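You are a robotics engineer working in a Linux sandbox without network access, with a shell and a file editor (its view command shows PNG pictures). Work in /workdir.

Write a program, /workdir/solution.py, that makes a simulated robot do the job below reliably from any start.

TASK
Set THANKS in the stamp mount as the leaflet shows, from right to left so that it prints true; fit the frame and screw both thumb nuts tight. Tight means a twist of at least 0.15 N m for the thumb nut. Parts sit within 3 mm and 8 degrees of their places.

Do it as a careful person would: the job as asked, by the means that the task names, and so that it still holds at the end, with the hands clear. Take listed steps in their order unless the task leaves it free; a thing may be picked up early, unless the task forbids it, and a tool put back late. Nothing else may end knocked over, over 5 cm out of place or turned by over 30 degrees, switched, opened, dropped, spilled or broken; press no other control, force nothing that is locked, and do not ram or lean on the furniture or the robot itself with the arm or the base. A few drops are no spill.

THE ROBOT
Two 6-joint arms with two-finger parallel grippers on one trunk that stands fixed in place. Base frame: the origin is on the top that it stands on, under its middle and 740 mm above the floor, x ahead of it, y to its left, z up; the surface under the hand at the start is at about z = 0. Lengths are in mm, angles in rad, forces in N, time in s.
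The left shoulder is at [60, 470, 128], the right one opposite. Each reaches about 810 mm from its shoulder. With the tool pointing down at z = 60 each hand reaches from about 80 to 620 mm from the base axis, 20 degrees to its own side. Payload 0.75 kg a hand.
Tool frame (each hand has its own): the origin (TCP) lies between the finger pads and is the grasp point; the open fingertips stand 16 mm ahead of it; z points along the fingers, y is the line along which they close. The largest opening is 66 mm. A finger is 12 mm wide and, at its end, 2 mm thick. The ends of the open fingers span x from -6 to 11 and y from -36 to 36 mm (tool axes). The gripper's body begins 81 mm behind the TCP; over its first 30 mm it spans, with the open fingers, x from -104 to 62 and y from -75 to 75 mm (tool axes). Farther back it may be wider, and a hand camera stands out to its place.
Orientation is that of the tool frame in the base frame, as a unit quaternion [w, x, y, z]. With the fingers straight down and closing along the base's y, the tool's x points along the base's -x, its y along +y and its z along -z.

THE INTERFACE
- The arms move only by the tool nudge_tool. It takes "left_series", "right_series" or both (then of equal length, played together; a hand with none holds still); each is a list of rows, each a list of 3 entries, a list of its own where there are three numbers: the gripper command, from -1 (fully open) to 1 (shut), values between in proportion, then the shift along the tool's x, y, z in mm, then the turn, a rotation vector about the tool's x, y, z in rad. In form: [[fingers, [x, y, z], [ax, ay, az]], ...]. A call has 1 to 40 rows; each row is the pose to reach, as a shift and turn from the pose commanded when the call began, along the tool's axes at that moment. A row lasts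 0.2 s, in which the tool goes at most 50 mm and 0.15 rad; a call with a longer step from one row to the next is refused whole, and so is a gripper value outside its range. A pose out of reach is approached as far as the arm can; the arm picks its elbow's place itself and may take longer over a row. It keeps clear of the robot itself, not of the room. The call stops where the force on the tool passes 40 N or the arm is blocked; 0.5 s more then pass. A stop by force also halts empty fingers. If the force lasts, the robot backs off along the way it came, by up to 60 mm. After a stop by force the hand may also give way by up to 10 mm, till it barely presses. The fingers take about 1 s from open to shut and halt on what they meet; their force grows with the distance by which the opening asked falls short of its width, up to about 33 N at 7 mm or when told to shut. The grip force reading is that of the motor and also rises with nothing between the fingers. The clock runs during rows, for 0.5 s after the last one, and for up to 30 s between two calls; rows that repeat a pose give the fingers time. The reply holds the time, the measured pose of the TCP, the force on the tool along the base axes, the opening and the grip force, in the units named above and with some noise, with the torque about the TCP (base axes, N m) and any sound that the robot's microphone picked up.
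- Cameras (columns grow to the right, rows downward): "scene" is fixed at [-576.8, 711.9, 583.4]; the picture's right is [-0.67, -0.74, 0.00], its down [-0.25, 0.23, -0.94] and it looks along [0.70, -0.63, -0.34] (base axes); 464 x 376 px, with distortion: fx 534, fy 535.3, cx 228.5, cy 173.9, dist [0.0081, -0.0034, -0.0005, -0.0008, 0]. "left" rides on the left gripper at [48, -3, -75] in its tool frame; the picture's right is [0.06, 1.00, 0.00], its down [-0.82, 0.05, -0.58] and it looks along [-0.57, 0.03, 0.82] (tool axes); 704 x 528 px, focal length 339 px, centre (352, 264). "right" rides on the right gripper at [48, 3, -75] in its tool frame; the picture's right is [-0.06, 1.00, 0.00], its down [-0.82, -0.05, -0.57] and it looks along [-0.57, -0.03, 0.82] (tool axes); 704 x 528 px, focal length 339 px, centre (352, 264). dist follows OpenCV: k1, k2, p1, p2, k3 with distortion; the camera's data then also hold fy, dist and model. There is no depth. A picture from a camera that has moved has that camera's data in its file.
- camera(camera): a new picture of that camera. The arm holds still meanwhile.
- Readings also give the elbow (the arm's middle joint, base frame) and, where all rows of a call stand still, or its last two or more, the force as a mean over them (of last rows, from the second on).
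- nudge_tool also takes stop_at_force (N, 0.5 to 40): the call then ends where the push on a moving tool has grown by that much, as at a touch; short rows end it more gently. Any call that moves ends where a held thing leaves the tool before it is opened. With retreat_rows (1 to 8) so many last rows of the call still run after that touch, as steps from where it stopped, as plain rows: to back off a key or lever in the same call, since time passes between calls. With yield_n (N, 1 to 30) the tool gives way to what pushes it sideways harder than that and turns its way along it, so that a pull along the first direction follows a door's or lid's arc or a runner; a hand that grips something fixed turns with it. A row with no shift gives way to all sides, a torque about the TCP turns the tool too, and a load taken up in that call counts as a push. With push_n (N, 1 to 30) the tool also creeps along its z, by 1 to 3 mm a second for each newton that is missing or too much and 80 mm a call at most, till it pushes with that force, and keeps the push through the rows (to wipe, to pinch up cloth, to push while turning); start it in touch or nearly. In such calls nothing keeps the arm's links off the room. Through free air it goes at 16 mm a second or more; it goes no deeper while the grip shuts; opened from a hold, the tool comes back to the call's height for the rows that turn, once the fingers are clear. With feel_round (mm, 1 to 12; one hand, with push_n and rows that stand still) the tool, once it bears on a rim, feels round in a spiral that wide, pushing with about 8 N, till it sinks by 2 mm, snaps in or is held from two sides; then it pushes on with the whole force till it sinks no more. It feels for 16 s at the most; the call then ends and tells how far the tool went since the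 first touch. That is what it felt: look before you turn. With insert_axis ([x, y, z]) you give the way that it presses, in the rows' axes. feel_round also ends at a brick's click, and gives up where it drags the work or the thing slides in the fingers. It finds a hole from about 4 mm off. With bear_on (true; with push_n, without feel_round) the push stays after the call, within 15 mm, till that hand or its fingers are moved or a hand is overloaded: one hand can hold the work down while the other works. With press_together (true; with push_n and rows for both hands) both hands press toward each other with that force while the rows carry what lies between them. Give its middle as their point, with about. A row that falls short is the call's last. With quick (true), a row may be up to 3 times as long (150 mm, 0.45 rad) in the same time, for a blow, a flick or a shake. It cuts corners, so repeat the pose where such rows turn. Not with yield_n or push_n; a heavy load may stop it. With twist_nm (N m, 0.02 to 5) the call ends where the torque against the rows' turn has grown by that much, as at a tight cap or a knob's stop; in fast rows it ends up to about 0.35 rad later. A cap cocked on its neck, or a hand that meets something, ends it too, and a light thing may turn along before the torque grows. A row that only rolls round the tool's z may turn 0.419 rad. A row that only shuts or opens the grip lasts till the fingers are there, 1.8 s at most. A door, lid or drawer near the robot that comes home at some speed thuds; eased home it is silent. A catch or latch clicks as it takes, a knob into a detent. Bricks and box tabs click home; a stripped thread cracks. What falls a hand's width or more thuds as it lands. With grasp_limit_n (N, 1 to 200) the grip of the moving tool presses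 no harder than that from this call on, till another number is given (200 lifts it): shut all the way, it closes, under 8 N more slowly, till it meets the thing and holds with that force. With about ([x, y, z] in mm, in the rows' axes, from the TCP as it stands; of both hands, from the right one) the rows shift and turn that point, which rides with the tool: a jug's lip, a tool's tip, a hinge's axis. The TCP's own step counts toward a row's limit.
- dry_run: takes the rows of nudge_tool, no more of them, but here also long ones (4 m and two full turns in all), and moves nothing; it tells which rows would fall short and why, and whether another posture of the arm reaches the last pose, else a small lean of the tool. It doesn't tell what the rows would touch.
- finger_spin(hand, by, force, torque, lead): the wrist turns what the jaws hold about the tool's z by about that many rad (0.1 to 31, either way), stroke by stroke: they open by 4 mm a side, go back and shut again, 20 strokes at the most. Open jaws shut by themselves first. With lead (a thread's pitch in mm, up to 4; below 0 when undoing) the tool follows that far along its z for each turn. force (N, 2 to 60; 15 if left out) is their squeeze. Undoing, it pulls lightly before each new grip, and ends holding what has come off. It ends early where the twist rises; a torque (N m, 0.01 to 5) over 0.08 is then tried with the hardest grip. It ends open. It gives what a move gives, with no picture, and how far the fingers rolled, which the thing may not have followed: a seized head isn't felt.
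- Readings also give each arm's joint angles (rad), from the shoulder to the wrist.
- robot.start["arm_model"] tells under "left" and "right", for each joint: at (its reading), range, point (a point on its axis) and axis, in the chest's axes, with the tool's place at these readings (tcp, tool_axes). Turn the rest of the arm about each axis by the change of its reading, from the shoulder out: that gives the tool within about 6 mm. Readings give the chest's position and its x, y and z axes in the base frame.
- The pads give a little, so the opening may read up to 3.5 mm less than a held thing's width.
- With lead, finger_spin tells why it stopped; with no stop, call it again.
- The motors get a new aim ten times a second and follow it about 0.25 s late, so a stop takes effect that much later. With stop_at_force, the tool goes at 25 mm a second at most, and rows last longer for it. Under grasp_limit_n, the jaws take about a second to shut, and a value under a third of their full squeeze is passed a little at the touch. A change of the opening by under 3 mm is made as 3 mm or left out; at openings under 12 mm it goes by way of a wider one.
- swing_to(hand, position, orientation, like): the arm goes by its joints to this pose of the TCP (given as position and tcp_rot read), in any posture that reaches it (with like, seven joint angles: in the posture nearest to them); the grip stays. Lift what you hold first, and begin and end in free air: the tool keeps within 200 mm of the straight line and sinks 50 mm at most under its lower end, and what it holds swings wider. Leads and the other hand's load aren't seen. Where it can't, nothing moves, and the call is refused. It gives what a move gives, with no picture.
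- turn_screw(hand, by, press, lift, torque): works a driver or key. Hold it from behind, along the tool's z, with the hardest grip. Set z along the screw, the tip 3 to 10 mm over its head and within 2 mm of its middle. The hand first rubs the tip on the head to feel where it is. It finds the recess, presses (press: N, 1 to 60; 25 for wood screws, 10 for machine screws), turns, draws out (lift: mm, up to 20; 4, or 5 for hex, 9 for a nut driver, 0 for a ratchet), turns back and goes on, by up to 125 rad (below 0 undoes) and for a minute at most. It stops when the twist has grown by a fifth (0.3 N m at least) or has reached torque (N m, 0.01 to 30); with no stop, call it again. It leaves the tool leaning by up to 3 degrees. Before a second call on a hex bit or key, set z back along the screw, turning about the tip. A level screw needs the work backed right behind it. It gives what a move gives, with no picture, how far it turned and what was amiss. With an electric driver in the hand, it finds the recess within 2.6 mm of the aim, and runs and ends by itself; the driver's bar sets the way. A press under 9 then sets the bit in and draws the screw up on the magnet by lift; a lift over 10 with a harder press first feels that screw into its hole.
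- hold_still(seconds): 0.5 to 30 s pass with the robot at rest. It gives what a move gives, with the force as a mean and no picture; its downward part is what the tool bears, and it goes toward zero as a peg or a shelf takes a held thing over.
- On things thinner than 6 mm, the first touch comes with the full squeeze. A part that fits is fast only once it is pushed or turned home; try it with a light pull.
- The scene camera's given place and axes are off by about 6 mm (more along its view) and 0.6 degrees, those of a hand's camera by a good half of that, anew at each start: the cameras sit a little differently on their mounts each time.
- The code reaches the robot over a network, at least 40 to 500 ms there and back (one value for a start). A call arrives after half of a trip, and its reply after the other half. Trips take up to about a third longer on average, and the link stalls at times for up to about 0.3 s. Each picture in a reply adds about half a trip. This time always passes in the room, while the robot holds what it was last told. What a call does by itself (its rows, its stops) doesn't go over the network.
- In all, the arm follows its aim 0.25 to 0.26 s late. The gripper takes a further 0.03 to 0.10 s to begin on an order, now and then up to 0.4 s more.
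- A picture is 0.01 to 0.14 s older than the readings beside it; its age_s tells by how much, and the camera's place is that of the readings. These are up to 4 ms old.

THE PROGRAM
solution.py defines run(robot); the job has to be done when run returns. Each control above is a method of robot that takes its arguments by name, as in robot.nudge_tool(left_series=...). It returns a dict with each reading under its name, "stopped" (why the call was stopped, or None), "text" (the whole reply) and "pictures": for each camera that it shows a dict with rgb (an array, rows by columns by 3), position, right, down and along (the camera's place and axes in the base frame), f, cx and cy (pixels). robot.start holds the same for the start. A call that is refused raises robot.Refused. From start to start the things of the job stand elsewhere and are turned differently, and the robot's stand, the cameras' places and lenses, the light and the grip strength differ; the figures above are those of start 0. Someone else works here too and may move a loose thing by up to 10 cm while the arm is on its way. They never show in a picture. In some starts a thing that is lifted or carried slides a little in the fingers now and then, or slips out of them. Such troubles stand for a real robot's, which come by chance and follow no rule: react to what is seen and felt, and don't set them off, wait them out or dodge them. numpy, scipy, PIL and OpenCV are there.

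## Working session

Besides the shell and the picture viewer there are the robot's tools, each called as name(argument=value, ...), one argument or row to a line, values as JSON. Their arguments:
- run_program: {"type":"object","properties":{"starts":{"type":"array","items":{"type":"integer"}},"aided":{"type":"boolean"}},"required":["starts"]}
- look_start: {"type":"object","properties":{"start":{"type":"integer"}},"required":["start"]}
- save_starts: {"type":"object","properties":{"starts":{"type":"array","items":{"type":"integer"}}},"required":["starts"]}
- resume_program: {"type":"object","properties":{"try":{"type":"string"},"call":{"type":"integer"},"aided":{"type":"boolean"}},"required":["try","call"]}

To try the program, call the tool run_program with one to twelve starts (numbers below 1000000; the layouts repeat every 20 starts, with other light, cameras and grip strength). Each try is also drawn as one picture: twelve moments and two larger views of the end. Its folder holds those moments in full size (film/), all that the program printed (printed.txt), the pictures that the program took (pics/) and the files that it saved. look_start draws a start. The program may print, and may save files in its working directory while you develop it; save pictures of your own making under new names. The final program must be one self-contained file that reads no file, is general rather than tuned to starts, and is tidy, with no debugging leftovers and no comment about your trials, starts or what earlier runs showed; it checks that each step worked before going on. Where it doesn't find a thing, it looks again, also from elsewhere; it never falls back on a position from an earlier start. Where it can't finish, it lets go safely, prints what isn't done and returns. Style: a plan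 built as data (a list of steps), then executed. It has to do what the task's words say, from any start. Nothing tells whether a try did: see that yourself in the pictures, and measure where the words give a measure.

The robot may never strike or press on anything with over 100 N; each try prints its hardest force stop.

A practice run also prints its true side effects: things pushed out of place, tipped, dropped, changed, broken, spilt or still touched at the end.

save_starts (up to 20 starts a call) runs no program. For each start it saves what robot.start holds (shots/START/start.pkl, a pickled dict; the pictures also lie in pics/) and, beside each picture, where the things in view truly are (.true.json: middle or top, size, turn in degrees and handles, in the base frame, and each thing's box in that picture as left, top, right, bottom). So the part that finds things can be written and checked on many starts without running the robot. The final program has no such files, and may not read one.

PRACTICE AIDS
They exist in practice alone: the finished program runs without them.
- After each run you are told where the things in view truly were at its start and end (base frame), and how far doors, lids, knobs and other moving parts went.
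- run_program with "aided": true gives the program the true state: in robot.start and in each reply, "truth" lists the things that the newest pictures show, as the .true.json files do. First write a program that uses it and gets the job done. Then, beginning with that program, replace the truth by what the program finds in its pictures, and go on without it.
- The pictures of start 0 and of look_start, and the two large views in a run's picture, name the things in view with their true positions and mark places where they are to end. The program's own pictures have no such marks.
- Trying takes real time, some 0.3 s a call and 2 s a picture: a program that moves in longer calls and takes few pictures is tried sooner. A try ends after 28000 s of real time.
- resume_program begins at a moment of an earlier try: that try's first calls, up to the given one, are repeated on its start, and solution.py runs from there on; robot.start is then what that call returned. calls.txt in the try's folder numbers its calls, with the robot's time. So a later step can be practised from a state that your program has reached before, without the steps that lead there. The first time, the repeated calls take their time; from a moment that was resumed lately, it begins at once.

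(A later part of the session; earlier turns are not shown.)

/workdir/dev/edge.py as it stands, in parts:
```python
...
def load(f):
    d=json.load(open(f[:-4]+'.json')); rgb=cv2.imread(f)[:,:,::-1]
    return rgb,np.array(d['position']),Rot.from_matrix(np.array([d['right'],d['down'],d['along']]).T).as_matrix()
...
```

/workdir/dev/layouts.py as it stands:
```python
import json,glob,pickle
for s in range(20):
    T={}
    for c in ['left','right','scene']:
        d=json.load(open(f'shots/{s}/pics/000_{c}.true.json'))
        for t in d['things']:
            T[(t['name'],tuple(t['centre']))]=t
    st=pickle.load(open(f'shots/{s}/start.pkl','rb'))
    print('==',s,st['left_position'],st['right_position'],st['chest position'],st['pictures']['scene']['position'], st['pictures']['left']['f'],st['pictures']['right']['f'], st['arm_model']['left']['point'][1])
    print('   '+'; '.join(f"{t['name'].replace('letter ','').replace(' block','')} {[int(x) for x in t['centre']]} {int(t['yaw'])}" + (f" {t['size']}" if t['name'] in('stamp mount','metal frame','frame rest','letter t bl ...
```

```bash
cd /workdir; python3 dev/layouts.py; cat dev/mont.py; cat shots/0/pics/000_left.true.json | head -c 3000
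```

```text
== 0 [336.6, 111.7, 216.0] [312.4, -167.4, 256.6] [0.1, 0.1, 128.1] [-576.8  711.9  583.4] 339.0 339.0 [60.0, 470.0, 0.0]
   t [159, -1, 14] 92 [19.0, 30.0, 28.0]; h [392, 15, 14] 175; a [437, 14, 14] 64; n [452, -166, 14] 43; k [319, 167, 14] 24; s [248, 73, 14] -71; metal frame [237, -70, 14] -90 [212.0, 42.0, 4.0]; thumb nut [433, -49, 6] 167 [26.0, 26.0, 11.0]; thumb nut [398, -317, 6] -98 [26.0, 26.0, 11.0]; o [439, 60, 14] -94; stamp mount [335, -70, 20] -90 [216.0, 50.0, 40.0]; u [435, -96, 14] -87; frame rest [237, -70, 6] -90 [160.0, 56.0, 12.0]; leaflet [616, -20, 133] -89; wooden rod [238, 436, 20] 90 tilt90; yellow ribbon spool [442, 436, 42] 0 tilt90
== 1 [331.8, 124.8, 216.1] [325.7, -139.0, 216.5] [-0.2, 0.3, 127.9] [-325.5  442.9  482.5] 339.0 339.0 [60.0, 470.0, 0.0]
   t [387, -154, 14] -12 [19.0, 30.0, 28.0]; h [97, -214, 14] -45; a [414, -37, 14] -71; n [251, -335, 14] -157; k [378, 164, 14] -23; s [86, 2, 14] -49; metal frame [185, -86, 14] -88 [212.0, 42.0, 4.0]; thumb nut [164, 128, 6] 116 [26.0, 26.0, 11.0]; thumb nut [195, 67, 6] -17 [26.0, 26.0, 11.0]; o [389, 60, 14] -94; u [385, -96, 14] -87; stamp mount [285, -70, 20] -90 [216.0, 50.0, 40.0]; frame rest [185, -86, 6] -88 [160.0, 56.0, 12.0]; leaflet [573, -132, 133] -90; yellow ribbon spool [392, 436, 42] 0 tilt90
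== 2 [336.3, 112.1, 216.9] [337.6, -105.1, 216.1] [0.1, 0.0, 128.2] [-237.6  570.2  450.2] 339.0 339.0 [60.0, 470.0, 0.0]
   t [405, 144, 14] 99 [19.0, 30.0, 28.0]; h [502, -311, 14] 65; a [164, 9, 14] 142; n [368, -383, 14] -108; k [392, 64, 14] 54; s [397, 203, 14] 45; metal frame [241, -117, 14] -90 [212.0, 42.0, 4.0]; thumb nut [155, 70, 6] 95 [26.0, 26.0, 11.0]; thumb nut [427, -10, 6] 83 [26.0, 26.0, 11.0]; stamp mount [335, -70, 20] -90 [216.0, 50.0, 40.0]; u [435, -96, 14] -87; o [439, 60, 14] -94; frame rest [241, -117, 6] -90 [160.0, 56.0, 12.0]; leaflet [584, 17, 133] -91; wooden rod [238, 436, 20] 90 tilt90; rod rest [238, 433, 11] -90
== 3 [351.1, 48.6, 215.3] [299.6, -188.1, 276.3] [-0.0, 0.1, 128.0] [124.7 684.7 403.8] 339.0 339.0 [60.0, 470.0, 0.0]
   t [249, 147, 14] 49 [19.0, 30.0, 28.0]; h [286, -309, 14] 45; a [443, -146, 14] -134; n [387, -350, 14] 82; k [394, 3, 14] 159; s [237, -225, 14] -171; metal frame [237, -70, 14] -90 [212.0, 42.0, 4.0]; thumb nut [159, 9, 6] 86 [26.0, 26.0, 11.0]; thumb nut [337, -263, 6] 27 [26.0, 26.0, 11.0]; o [439, 60, 14] -94; stamp mount [335, -70, 20] -90 [216.0, 50.0, 40.0]; u [435, -96, 14] -87; frame rest [237, -70, 6] -90 [160.0, 56.0, 12.0]; leaflet [602, -64, 133] -96
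== 4 [396.9, 470.3, 282.3] [287.6, -304.3, 287.9] [-0.0, 0.1, 127.9] [-342.5 -598.6  434.2] 339.0 339.0 [60.0, 470.0, 0.0]
   t [152, -215, 14] 7 [19.0, 30.0, 28.0]; h [439, -149, 14] -151; a [419, -210, 14] -41; n [468, -50, 14] -169; k [259, -196, 14] -130; s [466, 10, 14] -140; metal frame [248, 37, 14] -97 [212.0, 42.0, 4.0]; thumb nut [279, 246, 6] 130 [26.0, 26.0, 11.0]; thumb nut [472, -258, 6] 174 [26.0, 26.0, 11.0]; red ribbon spool [442, 488, 42] 0 tilt90; yellow ribbon spool [442, 436, 42] 0 tilt90; blue ribbon spool [442, 540, 42] 0 tilt90; green ribbon spool [442, 592, 42] 0 tilt90; dispenser cradle [335, 540, 29] -90; spool rest [442, 540, 18] -90; orange ribbon spool [442, 644, 42] 0 tilt90
== 5 [282.4, 66.4, 274.4] [333.9, -252.8, 274.8] [-0.1, -0.0, 128.1] [-379.9  479.7  323.2] 339.0 339.0 [60.0, 470.0, 0.0]
   t [386, -220, 14] 168 [19.0, 30.0, 28.0]; h [114, -263, 14] 47; a [323, 102, 14] -115; n [380, -390, 14] -131; k [362, 173, 14] -25; s [181, -356, 14] 85; metal frame [191, -96, 14] -92 [212.0, 42.0, 4.0]; thumb nut [126, -79, 6] 127 [26.0, 26.0, 11.0]; thumb nut [266, -311, 6] 53 [26.0, 26.0, 11.0]; u [385, -146, 14] -87; o [389, 10, 14] -94; leaflet [535, -140, 133] -89; stamp mount [285, -120, 20] -90 [216.0, 50.0, 40.0]; frame rest [191, -96, 6] -92 [160.0, 56.0, 12.0]; wooden rod [188, 386, 20] 90 tilt90; yellow ribbon spool [392, 386, 42] 0 tilt90
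== 6 [346.2, 76.2, 216.1] [289.6, -203.7, 279.5] [-0.2, 0.1, 128.0] [ 119.5 -866.5  328.5] 339.0 339.0 [60.0, 470.0, 0.0]
   t [477, -35, 14] -10 [19.0, 30.0, 28.0]; h [439, -192, 14] -152; a [182, 115, 14] 112; n [264, -263, 14] 112; k [159, 61, 14] -57; s [385, -244, 14] 102; metal frame [231, -37, 14] -89 [212.0, 42.0, 4.0]; thumb nut [175, -153, 6] -123 [26.0, 26.0, 11.0]; thumb nut [153, -213, 6] -69 [26.0, 26.0, 11.0]; o [439, 60, 14] -94; stamp mount [335, -70, 20] -90 [216.0, 50.0, 40.0]; frame rest [231, -37, 6] -89 [160.0, 56.0, 12.0]; u [435, -96, 14] -87; leaflet [613, -81, 133] -90; wooden rod [238, 436, 20] 90 tilt90; yellow ribbon spool [442, 436, 42] 0 tilt90
== 7 [343.8, 86.1, 215.3] [312.3, -167.7, 260.3] [-0.1, 0.2, 127.9] [-522.1  717.4  557.1] 339.0 339.0 [60.0, 470.0, 0.0]
   t [421, 111, 14] -15 [19.0, 30.0, 28.0]; h [404, -290, 14] -138; a [283, 106, 14] 169; n [541, -308, 14] -50; k [385, -66, 14] -2; s [405, -13, 14] 7; metal frame [200, -55, 14] -112 [212.0, 42.0, 4.0]; thumb nut [466, -10, 6] 138 [26.0, 26.0, 11.0]; thumb nut [326, -269, 6] 19 [26.0, 26.0, 11.0]; o [439, 60, 14] -94; stamp mount [335, -70, 20] -90 [216.0, 50.0, 40.0]; u [435, -96, 14] -87; frame rest [200, -55, 6] -112 [160.0, 56.0, 12.0]; leaflet [620, -46, 133] -92; wooden rod [238, 436, 20] 90 tilt90; yellow ribbon spool [442, 436, 42] 0 tilt90
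== 8 [396.4, 470.9, 275.8] [373.6, -467.8, 281.3] [-0.1, -0.0, 127.8] [  83.  -915.1  500.1] 339.0 339.0 [60.0, 470.0, 0.0]
   t [97, -237, 14] 42 [19.0, 30.0, 28.0]; h [477, -344, 14] 96; a [253, 62, 14] 20; n [151, -349, 14] 124; k [366, -76, 14] 159; s [282, -325, 14] -29; metal frame [176, -133, 14] -92 [212.0, 42.0, 4.0]; thumb nut [75, -76, 6] 138 [26.0, 26.0, 11.0]; thumb nut [398, -346, 6] 121 [26.0, 26.0, 11.0]; blue ribbon spool [392, 490, 42] 0 tilt90; red ribbon spool [392, 438, 42] 0 tilt90; green ribbon spool [392, 542, 42] 0 tilt90; yellow ribbon spool [392, 386, 42] 0 tilt90; leaflet [569, 490, 133] -90; orange ribbon spool [392, 594, 42] 0 tilt90; spool rest [392, 490, 18] -90
== 9 [330.4, 127.5, 216.4] [321.4, -149.5, 273.2] [0.1, 0.0, 128.0] [-225.   534.4  413.2] 339.0 339.0 [60.0, 470.0, 0.0]
   t [459, -189, 14] 70 [19.0, 30.0, 28.0]; h [272, -288, 14] 91; a [404, 193, 14] -16; n [367, -288, 14] 12; k [382, 115, 14] 125; s [410, -323, 14] -153; metal frame [236, -74, 14] -93 [212.0, 42.0, 4.0]; thumb nut [295, 106, 6] 61 [26.0, 26.0, 11.0]; thumb nut [115, -184, 6] 156 [26.0, 26.0, 11.0]; o [439, 60, 14] -94; stamp mount [335, -70, 20] -90 [216.0, 50.0, 40.0]; u [435, -96, 14] -87; frame rest [236, -74, 6] -93 [160.0, 56.0, 12.0]; leaflet [616, -32, 133] -94; yellow ribbon spool [442, 436, 42] 0 tilt90; rod rest [238, 433, 11] -90
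== 10 [396.8, 470.8, 292.0] [315.5, -317.5, 296.7] [-0.0, -0.2, 128.0] [ 148.  -844.9  422.7] 339.0 339.0 [60.0, 470.0, 0.0]
   t [253, -362, 14] -126 [19.0, 30.0, 28.0]; h [396, -100, 14] 3; a [223, 152, 14] 112; n [340, -277, 14] 98; k [115, 12, 14] 20; metal frame [214, -85, 14] -93 [212.0, 42.0, 4.0]; thumb nut [376, 200, 6] -165 [26.0, 26.0, 11.0]; thumb nut [265, -259, 6] 41 [26.0, 26.0, 11.0]; red ribbon spool [442, 488, 42] 0 tilt90; yellow ribbon spool [442, 436, 42] 0 tilt90; blue ribbon spool [442, 540, 42] 0 tilt90; green ribbon spool [442, 592, 42] 0 tilt90; dispenser cradle [335, 540, 29] -90; spool rest [442, 540, 18] -90; leaflet [619, 540, 133] -90; orange ribbon spool [442, 644, 42] 0 tilt90
== 11 [352.6, 37.4, 215.2] [340.1, -321.8, 247.5] [-0.2, 0.1, 127.9] [-206.7  515.1  480.4] 339.0 339.0 [60.0, 470.0, 0.0]
   t [428, -280, 14] -159 [19.0, 30.0, 28.0]; h [479, -259, 14] 71; a [272, 106, 14] -71; n [416, -39, 14] -26; k [448, -152, 14] -10; s [110, -117, 14] 25; metal frame [246, -75, 14] -92 [212.0, 42.0, 4.0]; thumb nut [471, 142, 6] 24 [26.0, 26.0, 11.0]; thumb nut [173, -280, 6] 149 [26.0, 26.0, 11.0]; o [439, 60, 14] -94; stamp mount [335, -70, 20] -90 [216.0, 50.0, 40.0]; u [435, -96, 14] -87; frame rest [246, -75, 6] -92 [160.0, 56.0, 12.0]; leaflet [624, -92, 133] -93
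== 12 [290.3, -5.4, 215.6] [310.6, -280.7, 304.6] [0.0, 0.0, 128.0] [-618.4  702.9  352.1] 339.0 339.0 [60.0, 470.0, 0.0]
   t [359, 3, 14] 98 [19.0, 30.0, 28.0]; h [388, 51, 14] -136; a [439, 82, 14] 141; n [245, -367, 14] -62; k [387, -99, 14] -149; s [403, -328, 14] -74; metal frame [153, -144, 14] -115 [212.0, 42.0, 4.0]; thumb nut [272, 53, 6] 164 [26.0, 26.0, 11.0]; thumb nut [335, -436, 6] 108 [26.0, 26.0, 11.0]; o [389, -40, 14] -94; stamp mount [285, -170, 20] -90 [216.0, 50.0, 40.0]; frame rest [153, -144, 6] -115 [160.0, 56.0, 12.0]; u [385, -196, 14] -87; leaflet [575, -215, 133] -88; wooden rod [188, 336, 20] 90 tilt90; yellow ribbon spool [392, 336, 42] 0 tilt90
== 13 [343.2, 87.8, 216.2] [368.3, -198.3, 217.0] [0.0, 0.1, 128.0] [-570.4  700.6  651.8] 339.0 339.0 [60.0, 470.0, 0.0]
   t [420, 134, 14] 73 [19.0, 30.0, 28.0]; h [385, 92, 14] -90; a [232, 166, 14] 159; n [236, -322, 14] -7; k [114, -6, 14] 34; s [431, -293, 14] 66; metal frame [230, -92, 14] -96 [212.0, 42.0, 4.0]; thumb nut [264, 84, 6] 71 [26.0, 26.0, 11.0]; thumb nut [360, -376, 6] 104 [26.0, 26.0, 11.0]; o [439, 60, 14] -94; u [435, -96, 14] -87; stamp mount [335, -70, 20] -90 [216.0, 50.0, 40.0]; frame rest [230, -92, 6] -96 [160.0, 56.0, 12.0]; leaflet [580, -72, 133] -90; wooden rod [238, 436, 20] 90 tilt90; yellow ribbon spool [442, 436, 42] 0 tilt90
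== 14 [351.4, 46.6, 215.6] [328.6, -325.1, 247.8] [0.1, -0.0, 128.0] [-219.3  481.4  412.5] 339.0 339.0 [60.0, 470.0, 0.0]
   t [294, 119, 14] 31 [19.0, 30.0, 28.0]; h [199, -342, 14] -161; a [442, -22, 14] -178; n [159, -193, 14] 60; k [336, -304, 14] -124; s [392, -117, 14] -8; metal frame [228, -139, 14] -89 [212.0, 42.0, 4.0]; thumb nut [152, -62, 6] -110 [26.0, 26.0, 11.0]; thumb nut [426, -261, 6] 3 [26.0, 26.0, 11.0]; o [439, 60, 14] -94; stamp mount [335, -70, 20] -90 [216.0, 50.0, 40.0]; u [435, -96, 14] -87; frame rest [228, -139, 6] -89 [160.0, 56.0, 12.0]; leaflet [601, -120, 133] -87
== 15 [344.0, 83.8, 238.6] [311.6, -169.1, 290.4] [-0.0, -0.0, 128.1] [-290.9  557.9  419.2] 339.0 339.0 [60.0, 470.0, 0.0]
   t [381, 105, 14] 65 [19.0, 30.0, 28.0]; h [253, -341, 14] -3; a [229, 149, 14] 92; n [411, -353, 14] 130; k [438, -134, 14] -46; s [104, -158, 14] -177; metal frame [164, -62, 14] -88 [212.0, 42.0, 4.0]; thumb nut [304, -315, 6] -100 [26.0, 26.0, 11.0]; thumb nut [177, -247, 6] -67 [26.0, 26.0, 11.0]; o [389, 10, 14] -94; stamp mount [285, -120, 20] -90 [216.0, 50.0, 40.0]; u [385, -146, 14] -87; frame rest [164, -62, 6] -88 [160.0, 56.0, 12.0]; leaflet [584, -239, 133] -89; yellow ribbon spool [392, 386, 42] 0 tilt90
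== 16 [337.6, 108.0, 216.2] [356.0, -218.6, 217.2] [0.0, -0.2, 128.1] [  61.7 -789.3  479.9] 339.0 339.0 [60.0, 470.0, 0.0]
   t [463, -171, 14] 170 [19.0, 30.0, 28.0]; h [375, -361, 14] 168; a [337, 255, 14] 10; n [137, -202, 14] -120; k [397, 133, 14] -13; s [261, -241, 14] 61; metal frame [237, -9, 14] -87 [212.0, 42.0, 4.0]; thumb nut [459, 131, 6] 160 [26.0, 26.0, 11.0]; thumb nut [279, -306, 6] 43 [26.0, 26.0, 11.0]; o [439, 60, 14] -94; u [435, -96, 14] -87; stamp mount [335, -70, 20] -90 [216.0, 50.0, 40.0]; frame rest [237, -9, 6] -87 [160.0, 56.0, 12.0]; leaflet [631, -37, 133] -89; wooden rod [238, 436, 20] 90 tilt90; yellow ribbon spool [442, 436, 42] 0 tilt90
== 17 [396.4, 469.8, 264.0] [349.7, -471.9, 269.2] [-0.1, 0.1, 128.1] [-344.7  641.9  520.4] 339.0 339.0 [60.0, 470.0, 0.0]
   t [273, 40, 14] -69 [19.0, 30.0, 28.0]; h [438, -145, 14] 23; a [411, -252, 14] -2; n [165, -185, 14] -30; k [351, -336, 14] -98; s [433, -88, 14] 114; metal frame [245, -132, 14] -88 [212.0, 42.0, 4.0]; thumb nut [411, 28, 6] -103 [26.0, 26.0, 11.0]; thumb nut [458, -302, 6] 23 [26.0, 26.0, 11.0]; green ribbon spool [442, 492, 42] 0 tilt90; blue ribbon spool [442, 440, 42] 0 tilt90; orange ribbon spool [442, 544, 42] 0 tilt90; red ribbon spool [442, 388, 42] 0 tilt90; dispenser cradle [335, 440, 29] -90; spool rest [442, 440, 18] -90; yellow ribbon spool [442, 336, 42] 0 tilt90
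== 18 [345.5, 80.6, 249.3] [292.2, -200.5, 289.1] [-0.0, 0.1, 127.9] [161.4 740.9 321.4] 339.0 339.0 [60.0, 470.0, 0.0]
   t [420, -247, 14] -78 [19.0, 30.0, 28.0]; h [364, -392, 14] 56; a [469, 194, 14] 176; n [185, -123, 14] -95; k [263, 139, 14] 140; s [444, -145, 14] 43; metal frame [245, -73, 14] -91 [212.0, 42.0, 4.0]; thumb nut [351, 113, 6] 6 [26.0, 26.0, 11.0]; thumb nut [268, -240, 6] -78 [26.0, 26.0, 11.0]; o [439, 60, 14] -94; stamp mount [335, -70, 20] -90 [216.0, 50.0, 40.0]; frame rest [245, -73, 6] -91 [160.0, 56.0, 12.0]; u [435, -96, 14] -87; leaflet [612, -46, 133] -91; wooden rod [238, 436, 20] 90 tilt90; yellow ribbon spool [442, 436, 42] 0 tilt90
== 19 [346.7, 72.7, 216.7] [290.3, -203.6, 303.8] [-0.0, -0.0, 127.9] [  61.4 -773.   484.5] 339.0 339.0 [60.0, 470.0, 0.0]
   t [443, -202, 14] 130 [19.0, 30.0, 28.0]; h [428, -301, 14] 125; a [354, 187, 14] -52; n [162, -241, 14] 7; k [363, 121, 14] 15; s [457, -33, 14] 32; metal frame [231, -67, 14] -93 [212.0, 42.0, 4.0]; thumb nut [142, -123, 6] -138 [26.0, 26.0, 11.0]; thumb nut [328, -314, 6] 79 [26.0, 26.0, 11.0]; o [439, 60, 14] -94; stamp mount [335, -70, 20] -90 [216.0, 50.0, 40.0]; u [435, -96, 14] -87; frame rest [231, -67, 6] -93 [160.0, 56.0, 12.0]; leaflet [606, -100, 133] -91; wooden rod [238, 436, 20] 90 tilt90; yellow ribbon spool [442, 436, 42] 0 tilt90
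import sys
from PIL import Image, ImageDraw
def mont(files,out,cols=3,rot=False,scale=1.0,crop=None):
    ims=[Image.open(f).convert('RGB') for f in files]
    if crop: ims=[i.crop(crop) for i in ims]
    if rot: ims=[i.rotate(180) for i in ims]
    w,h=int(max(i.size[0] for i in ims)*scale),int(max(i.size[1] for i in ims)*scale)
    M=Image.new('RGB',(w*cols,h*((len(ims)+cols-1)//cols)))
    for k,im in enumerate(ims):
        im=im.resize((int(im.size[0]*scale),int(im.size[1]*scale)),Image.BICUBIC)
        ImageDraw.Draw(im).text((3,3),files[k].split('/')[-1],fill=(0,255,0))
        M.paste(im,((k%cols)*w,(k//cols)*h))
    M.save(out)
if __name__=='__main__':
    import argparse
    a=argparse.ArgumentParser(); a.add_argument('files',nargs='+'); a.add_argument('-o',default='/workdir/dev/m.png'); a.add_argument('-c',type=int,default=3); a.add_argument('-r',action='store_true'); a.add_argument('-s',type=float,default=1); a.add_argument('--crop')
    a=a.parse_args(); mont(a.files,a.o,a.c,a.r,a.s,tuple(map(int,a.crop.split(','))) if a.crop else None)
{"time_s": 0.0, "things": [{"name": "letter t block", "centre": [159.0, -1.0, 14.0], "size": [19.0, 30.0, 28.0], "yaw": 92.0, "tilt": 0, "foot_top_z": [0.0, 29.0]}, {"name": "letter h block", "centre": [392.0, 15.0, 14.0], "size": [19.0, 30.0, 28.0], "yaw": 175.0, "tilt": 0, "foot_top_z": [0.0, 29.0], "box": [230, 154, 270, 190]}, {"name": "letter a block", "centre": [437.0, 14.0, 14.0], "size": [19.0, 30.0, 28.0], "yaw": 64.0, "tilt": 0, "foot_top_z": [0.0, 29.0], "box": [242, 196, 271, 239]}, {"name": "letter n block", "centre": [452.0, -166.0, 14.0], "size": [19.0, 30.0, 28.0], "yaw": 43.0, "tilt": 0, "foot_top_z": [0.0, 29.0], "box": [38, 201, 87, 242]}, {"name": "letter k block", "centre": [319.0, 167.0, 14.0], "size": [19.0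, 30.0, 28.0], "yaw": 24.0, "tilt": 0, "foot_top_z": [0.0, 29.0], "box": [421, 63, 468, 110]}, {"name": "letter s block", "centre": [248.0, 73.0, 14.0], "size": [19.0, 30.0, 28.0], "yaw": -71.0, "tilt": 0, "foot_top_z": [0.0, 29.0]}, {"name": "metal frame", "centre": [237.0, -70.0, 14.0], "size": [212.0, 42.0, 4.0], "yaw": -90.0, "tilt": 0, "foot_top_z": [12.0, 16.0]}, {"name": "thumb nut", "centre": [433.0, -49.0, 6.0], "size": [26.0, 26.0, 11.0], "yaw": 167.0, "tilt": 0, "foot_top_z": [0.0, 11.0], "box": [169, 193, 203, 220]}, {"name": "thumb nut", "centre": [398.0, -317.0, 6.0], "size": [26.0, 26.0, 11.0], "yaw": -98.0, "tilt": 0, "foot_top_z": [0.0, 11.0]}, {"name": "letter o block", "centre": [439.0, 60.0, 14.0], "size": [19.0, 30.0, 28.0], "yaw": -94.0, "tilt": 0, "foot_top_z": [0.0, 29.0], "box": [291, 203, 316, 242]}, {"name": "stamp mount", "centre": [335.0, -70.0, 20.0], "size": [216.0, 50.0, 40.0], "yaw": -90.0, "tilt": 0, "foot_top_z": [0.0, 41.0], "box": [0, 42, 274, 140]}, {"name": "letter u block", "centre": [435.0, -96.0, 14.0], "size": [19.0, 30.0, 28.0], "yaw": -87.0, "tilt": 0, "foot_top_z": [0.0, 29.0], "box": [109, 190, 154, 228]}, {"name": "frame rest", "centre": [237.0, -70.0, 6.0], "size": [160.0, 56.0, 12.0], "yaw": -90.0, "tilt": 0, "foot_top_z": [0.0, 12.0]}, {"name": "leaflet", "centre": [616.0, -20.0, 133.0], "size": [420.0, 193.0, 265.0], "yaw": -89.0, "tilt": 0, "foot_top_z": [0.0, 265.0], "box": [0, 281, 438, 528]}, {"name": "wooden rod", "centre": [238.0, 436.0, 20.0], "size": [24.0, 24.0, 184.0], "yaw": 90.0, "tilt": 90, "foot_top_z": [8.0, 32.0]}, {"name": "yellow ribbon spool", "centre": [442.0, 436.0, 42.0], "size": [53.0, 53.0, 21.0], "yaw": 0.0, "tilt": 90, "foot_top_z": [15.0, 69.0], "box": [690, 271, 704, 295]}]}
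```

View /workdir/start0/pics/000_right.png

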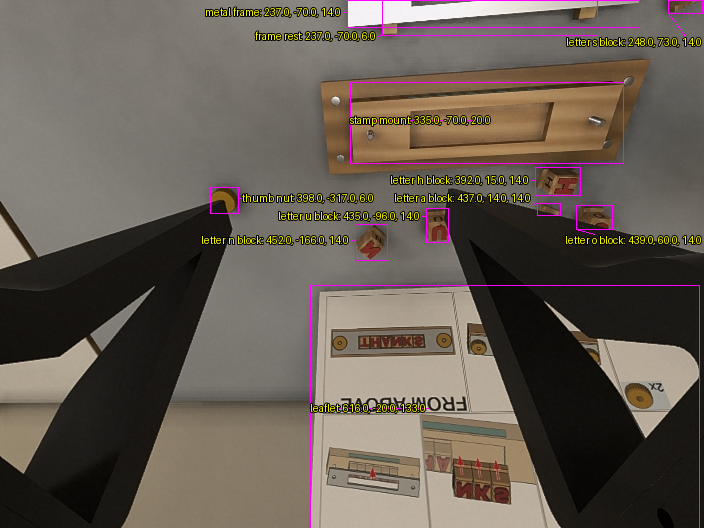

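View /workdir/start0/pics/000_scene.png

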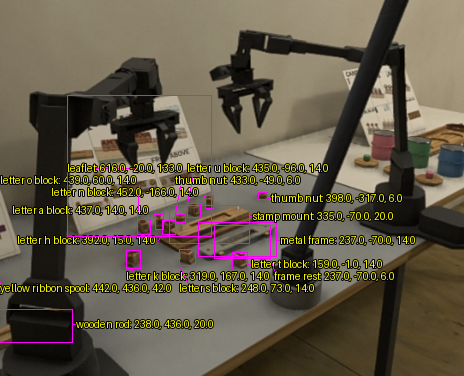

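```bash
cd /workdir; python3 - <<'E'
import pickle
L=pickle.load(open('runs/005_start18/log.pkl','rb'))
for k,kw,rep in L:
    if k=='cam': 
        p=list(rep['pictures'].values())[0]
        print(kw, p['position'], [round(x,2) for x in p['along']])
E
ls runs/005_start18/pics | grep png | tr '\n' ' '
```

```text
{'c': 'right'} [286.2 -69.7 205.7] [np.float64(0.57), np.float64(-0.04), np.float64(-0.82)]
{'c': 'right'} [309.7 -68.2 175.2] [np.float64(0.57), np.float64(-0.04), np.float64(-0.82)]
{'c': 'right'} [ 312.6 -145.7  144.3] [np.float64(0.56), np.float64(-0.05), np.float64(-0.83)]
{'c': 'right'} [313.2   1.7 154.4] [np.float64(0.58), np.float64(-0.04), np.float64(-0.82)]
{'c': 'right'} [235.  -66.6 125.8] [np.float64(0.78), np.float64(-0.05), np.float64(-0.62)]
{'c': 'right'} [286.9 -68.1 186.2] [np.float64(0.57), np.float64(-0.03), np.float64(-0.82)]
{'c': 'right'} [ 332.3 -117.2  178.3] [np.float64(0.04), np.float64(0.58), np.float64(-0.81)]
{'c': 'right'} [ 332.2 -175.4  144.3] [np.float64(0.02), np.float64(0.56), np.float64(-0.83)]
{'c': 'right'} [ 332.1 -235.2  146.7] [np.float64(0.02), np.float64(0.56), np.float64(-0.83)]
{'c': 'right'} [332.  -68.8 155.1] [np.float64(0.03), np.float64(0.57), np.float64(-0.82)]
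{'c': 'right'} [289.3 -65.  171.5] [np.float64(0.56), np.float64(-0.05), np.float64(-0.83)]
{'c': 'right'} [338.8 -21.2 165.7] [np.float64(-0.04), np.float64(-0.59), np.float64(-0.81)]
{'c': 'right'} [337.6  25.2 155.2] [np.float64(-0.03), np.float64(-0.58), np.float64(-0.82)]
{'c': 'right'} [270.8 -31.9 161.6] [np.float64(0.36), np.float64(-0.46), np.float64(-0.81)]
{'c': 'right'} [229.  -64.8 172.2] [np.float64(0.57), np.float64(-0.06), np.float64(-0.82)]
{'c': 'right'} [ 217.1 -145.5  136.9] [np.float64(0.57), np.float64(-0.05), np.float64(-0.82)]
{'c': 'right'} [217.1   0.  145.2] [np.float64(0.58), np.float64(-0.04), np.float64(-0.82)]
{'c': 'right'} [163.5 -67.7 134. ] [np.float64(0.57), np.float64(-0.06), np.float64(-0.82)]
{'c': 'right'} [ 257.7 -174.   146.5] [np.float64(0.03), np.float64(0.56), np.float64(-0.83)]
{'c': 'right'} [ 257.5 -246.6  139.9] [np.float64(0.02), np.float64(0.56), np.float64(-0.83)]
{'c': 'right'} [287.2 -68.7 185.5] [np.float64(0.57), np.float64(-0.03), np.float64(-0.82)]
{'c': 'right', 'name': 'letter t block', 't': {'name': 'letter t block', 'centre': [420.0, -247.0, 14.0], 'size': [19.0, 30.0, 28.0], 'yaw': -78.0, 'tilt': 0, 'foot_top_z': [0.0, 29.0]}} [ 387.4 -243.1  140.2] [np.float64(0.58), np.float64(-0.03), np.float64(-0.81)]
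{'c': 'right', 'name': 'letter t block', 't': {'name': 'letter t block', 'centre': [420.0, -247.0, 14.0], 'size': [19.0, 30.0, 28.0], 'yaw': -78.0, 'tilt': 0, 'foot_top_z': [0.0, 29.0]}} [ 389.3 -281.7  125.2] [np.float64(0.37), np.float64(0.42), np.float64(-0.83)]
{'c': 'right', 'name': 'letter t block', 't': {'name': 'letter t block', 'centre': [420.0, -247.0, 14.0], 'size': [19.0, 30.0, 28.0], 'yaw': -78.0, 'tilt': 0, 'foot_top_z': [0.0, 29.0]}} [ 384.4 -196.   123. ] [np.float64(0.31), np.float64(-0.48), np.float64(-0.82)]
{'c': 'right', 'name': 'letter h block', 't': {'name': 'letter h block', 'centre': [364.0, -392.0, 14.0], 'size': [19.0, 30.0, 28.0], 'yaw': 56.0, 'tilt': 0, 'foot_top_z': [0.0, 29.0]}} [ 332.7 -387.9  135.2] [np.float64(0.58), np.float64(-0.03), np.float64(-0.81)]
{'c': 'right', 'name': 'letter h block', 't': {'name': 'letter h block', 'centre': [364.0, -392.0, 14.0], 'size': [19.0, 30.0, 28.0], 'yaw': 56.0, 'tilt': 0, 'foot_top_z': [0.0, 29.0]}} [ 332.8 -425.9  127.4] [np.float64(0.37), np.float64(0.42), np.float64(-0.82)]
{'c': 'right', 'name': 'letter h block', 't': {'name': 'letter h block', 'centre': [364.0, -392.0, 14.0], 'size': [19.0, 30.0, 28.0], 'yaw': 56.0, 'tilt': 0, 'foot_top_z': [0.0, 29.0]}} [ 328.9 -340.2  128.9] [np.float64(0.32), np.float64(-0.47), np.float64(-0.83)]
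{'c': 'left', 'name': 'letter a block', 't': {'name': 'letter a block', 'centre': [469.0, 194.0, 14.0], 'size': [19.0, 30.0, 28.0], 'yaw': 176.0, 'tilt': 0, 'foot_top_z': [0.0, 29.0]}} [435.5 188.5 139.7] [np.float64(0.58), np.float64(0.02), np.float64(-0.81)]
{'c': 'left', 'name': 'letter a block', 't': {'name': 'letter a block', 'centre': [469.0, 194.0, 14.0], 'size': [19.0, 30.0, 28.0], 'yaw': 176.0, 'tilt': 0, 'foot_top_z': [0.0, 29.0]}} [442.3 154.3 120.6] [np.float64(0.31), np.float64(0.47), np.float64(-0.82)]
{'c': 'left', 'name': 'letter a block', 't': {'name': 'letter a block', 'centre': [469.0, 194.0, 14.0], 'size': [19.0, 30.0, 28.0], 'yaw': 176.0, 'tilt': 0, 'foot_top_z': [0.0, 29.0]}} [427.4 239.8 121.6] [np.float64(0.37), np.float64(-0.42), np.float64(-0.83)]
{'c': 'right', 'name': 'letter n block', 't': {'name': 'letter n block', 'centre': [185.0, -123.0, 14.0], 'size': [19.0, 30.0, 28.0], 'yaw': -95.0, 'tilt': 0, 'foot_top_z': [0.0, 29.0]}} [ 152.7 -119.2  137.2] [np.float64(0.58), np.float64(-0.03), np.float64(-0.82)]
{'c': 'right', 'name': 'letter n block', 't': {'name': 'letter n block', 'centre': [185.0, -123.0, 14.0], 'size': [19.0, 30.0, 28.0], 'yaw': -95.0, 'tilt': 0, 'foot_top_z': [0.0, 29.0]}} [ 153.8 -156.6  132.7] [np.float64(0.39), np.float64(0.42), np.float64(-0.82)]
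{'c': 'right', 'name': 'letter n block', 't': {'name': 'letter n block', 'centre': [185.0, -123.0, 14.0], 'size': [19.0, 30.0, 28.0], 'yaw': -95.0, 'tilt': 0, 'foot_top_z': [0.0, 29.0]}} [148.3 -74.7 133.3] [np.float64(0.34), np.float64(-0.47), np.float64(-0.81)]
{'c': 'left', 'name': 'letter k block', 't': {'name': 'letter k block', 'centre': [263.0, 139.0, 14.0], 'size': [19.0, 30.0, 28.0], 'yaw': 140.0, 'tilt': 0, 'foot_top_z': [0.0, 29.0]}} [230.6 133.5 139.2] [np.float64(0.58), np.float64(0.02), np.float64(-0.81)]
{'c': 'left', 'name': 'letter k block', 't': {'name': 'letter k block', 'centre': [263.0, 139.0, 14.0], 'size': [19.0, 30.0, 28.0], 'yaw': 140.0, 'tilt': 0, 'foot_top_z': [0.0, 29.0]}} [238.1  99.  128.9] [np.float64(0.33), np.float64(0.47), np.float64(-0.82)]
{'c': 'left', 'name': 'letter k block', 't': {'name': 'letter k block', 'centre': [263.0, 139.0, 14.0], 'size': [19.0, 30.0, 28.0], 'yaw': 140.0, 'tilt': 0, 'foot_top_z': [0.0, 29.0]}} [222.2 185.4 128.1] [np.float64(0.38), np.float64(-0.42), np.float64(-0.82)]
{'c': 'right', 'name': 'letter s block', 't': {'name': 'letter s block', 'centre': [444.0, -145.0, 14.0], 'size': [19.0, 30.0, 28.0], 'yaw': 43.0, 'tilt': 0, 'foot_top_z': [0.0, 29.0]}} [ 410.7 -140.7  137.8] [np.float64(0.58), np.float64(-0.03), np.float64(-0.81)]
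{'c': 'right', 'name': 'letter s block', 't': {'name': 'letter s block', 'centre': [444.0, -145.0, 14.0], 'size': [19.0, 30.0, 28.0], 'yaw': 43.0, 'tilt': 0, 'foot_top_z': [0.0, 29.0]}} [ 413.5 -179.5  119.3] [np.float64(0.36), np.float64(0.41), np.float64(-0.84)]
{'c': 'right', 'name': 'letter s block', 't': {'name': 'letter s block', 'centre': [444.0, -145.0, 14.0], 'size': [19.0, 30.0, 28.0], 'yaw': 43.0, 'tilt': 0, 'foot_top_z': [0.0, 29.0]}} [407.5 -94.4 117.8] [np.float64(0.31), np.float64(-0.48), np.float64(-0.82)]
{'c': 'left', 'name': 'thumb nut', 't': {'name': 'thumb nut', 'centre': [351.0, 113.0, 6.0], 'size': [26.0, 26.0, 11.0], 'yaw': 6.0, 'tilt': 0, 'foot_top_z': [0.0, 11.0]}} [316.5 107.  141. ] [np.float64(0.58), np.float64(0.02), np.float64(-0.81)]
{'c': 'left', 'name': 'thumb nut', 't': {'name': 'thumb nut', 'centre': [351.0, 113.0, 6.0], 'size': [26.0, 26.0, 11.0], 'yaw': 6.0, 'tilt': 0, 'foot_top_z': [0.0, 11.0]}} [324.8  72.3 126.7] [np.float64(0.32), np.float64(0.48), np.float64(-0.82)]
{'c': 'left', 'name': 'thumb nut', 't': {'name': 'thumb nut', 'centre': [351.0, 113.0, 6.0], 'size': [26.0, 26.0, 11.0], 'yaw': 6.0, 'tilt': 0, 'foot_top_z': [0.0, 11.0]}} [310.2 159.2 124.8] [np.float64(0.37), np.float64(-0.42), np.float64(-0.83)]
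{'c': 'right', 'name': 'thumb nut', 't': {'name': 'thumb nut', 'centre': [268.0, -240.0, 6.0], 'size': [26.0, 26.0, 11.0], 'yaw': -78.0, 'tilt': 0, 'foot_top_z': [0.0, 11.0]}} [ 235.4 -234.8  138.2] [np.float64(0.58), np.float64(-0.03), np.float64(-0.81)]
{'c': 'right', 'name': 'thumb nut', 't': {'name': 'thumb nut', 'centre': [268.0, -240.0, 6.0], 'size': [26.0, 26.0, 11.0], 'yaw': -78.0, 'tilt': 0, 'foot_top_z': [0.0, 11.0]}} [ 237.8 -274.8  129.1] [np.float64(0.38), np.float64(0.42), np.float64(-0.83)]
{'c': 'right', 'name': 'thumb nut', 't': {'name': 'thumb nut', 'centre': [268.0, -240.0, 6.0], 'size': [26.0, 26.0, 11.0], 'yaw': -78.0, 'tilt': 0, 'foot_top_z': [0.0, 11.0]}} [ 230.6 -190.8  128.6] [np.float64(0.32), np.float64(-0.48), np.float64(-0.81)]
{'c': 'left', 'name': 'letter o block', 't': {'name': 'letter o block', 'centre': [439.0, 60.0, 14.0], 'size': [19.0, 30.0, 28.0], 'yaw': -94.0, 'tilt': 0, 'foot_top_z': [0.0, 29.0]}} [406.   55.4 139.5] [np.float64(0.58), np.float64(0.03), np.float64(-0.82)]
{'c': 'left', 'name': 'letter o block', 't': {'name': 'letter o block', 'centre': [439.0, 60.0, 14.0], 'size': [19.0, 30.0, 28.0], 'yaw': -94.0, 'tilt': 0, 'foot_top_z': [0.0, 29.0]}} [414.1  21.5 116.3] [np.float64(0.31), np.float64(0.48), np.float64(-0.82)]
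{'c': 'left', 'name': 'letter o block', 't': {'name': 'letter o block', 'centre': [439.0, 60.0, 14.0], 'size': [19.0, 30.0, 28.0], 'yaw': -94.0, 'tilt': 0, 'foot_top_z': [0.0, 29.0]}} [398.  106.2 117.9] [np.float64(0.37), np.float64(-0.41), np.float64(-0.84)]
{'c': 'right', 'name': 'letter u block', 't': {'name': 'letter u block', 'centre': [435.0, -96.0, 14.0], 'size': [19.0, 30.0, 28.0], 'yaw': -87.0, 'tilt': 0, 'foot_top_z': [0.0, 29.0]}} [400.4 -89.5 140.4] [np.float64(0.58), np.float64(-0.03), np.float64(-0.82)]
{'c': 'right', 'name': 'letter u block', 't': {'name': 'letter u block', 'centre': [435.0, -96.0, 14.0], 'size': [19.0, 30.0, 28.0], 'yaw': -87.0, 'tilt': 0, 'foot_top_z': [0.0, 29.0]}} [ 404.2 -130.7  117. ] [np.float64(0.37), np.float64(0.4), np.float64(-0.84)]
{'c': 'right', 'name': 'letter u block', 't': {'name': 'letter u block', 'centre': [435.0, -96.0, 14.0], 'size': [19.0, 30.0, 28.0], 'yaw': -87.0, 'tilt': 0, 'foot_top_z': [0.0, 29.0]}} [398.9 -45.6 119.7] [np.float64(0.31), np.float64(-0.49), np.float64(-0.82)]
000_left.png 000_right.png 000_scene.png 004_right.png 006_right.png 008_right.png 010_right.png 013_right.png 015_right.png 018_right.png 020_right.png 022_right.png 025_right.png 027_right.png 030_right.png 032_right.png 034_right.png 037_right.png 039_right.png 041_right.png 044_right.png 046_right.png 049_right.png 051_right.png 143_right.png 146_right.png 148_right.png 154_right.png 156_right.png 158_right.png 164_left.png 166_left.png 168_left.png 174_right.png 176_right.png 179_right.png 184_left.png 186_left.png 189_left.png 194_right.png 196_right.png 199_right.png 204_left.png 206_left.png 209_left.png 214_right.png 216_right.png 218_right.png 224_left.png 226_left.png 228_left.png 234_right.png 236_right.png 238_right.png 
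```

```bash
cd /workdir; P=runs/005_start18/pics; python3 dev/mont.py $P/143_right.png $P/146_right.png $P/158_right.png $P/166_left.png $P/179_right.png $P/186_left.png $P/194_right.png $P/214_right.png $P/224_left.png -c 3 -s 2 -r --crop 230,90,490,290 -o dev/m1.png; python3 dev/mont.py $P/037_right.png $P/039_right.png $P/046_right.png $P/018_right.png -c 2 -s 1 -r -o dev/m2.png
```

```text
(no output)
```

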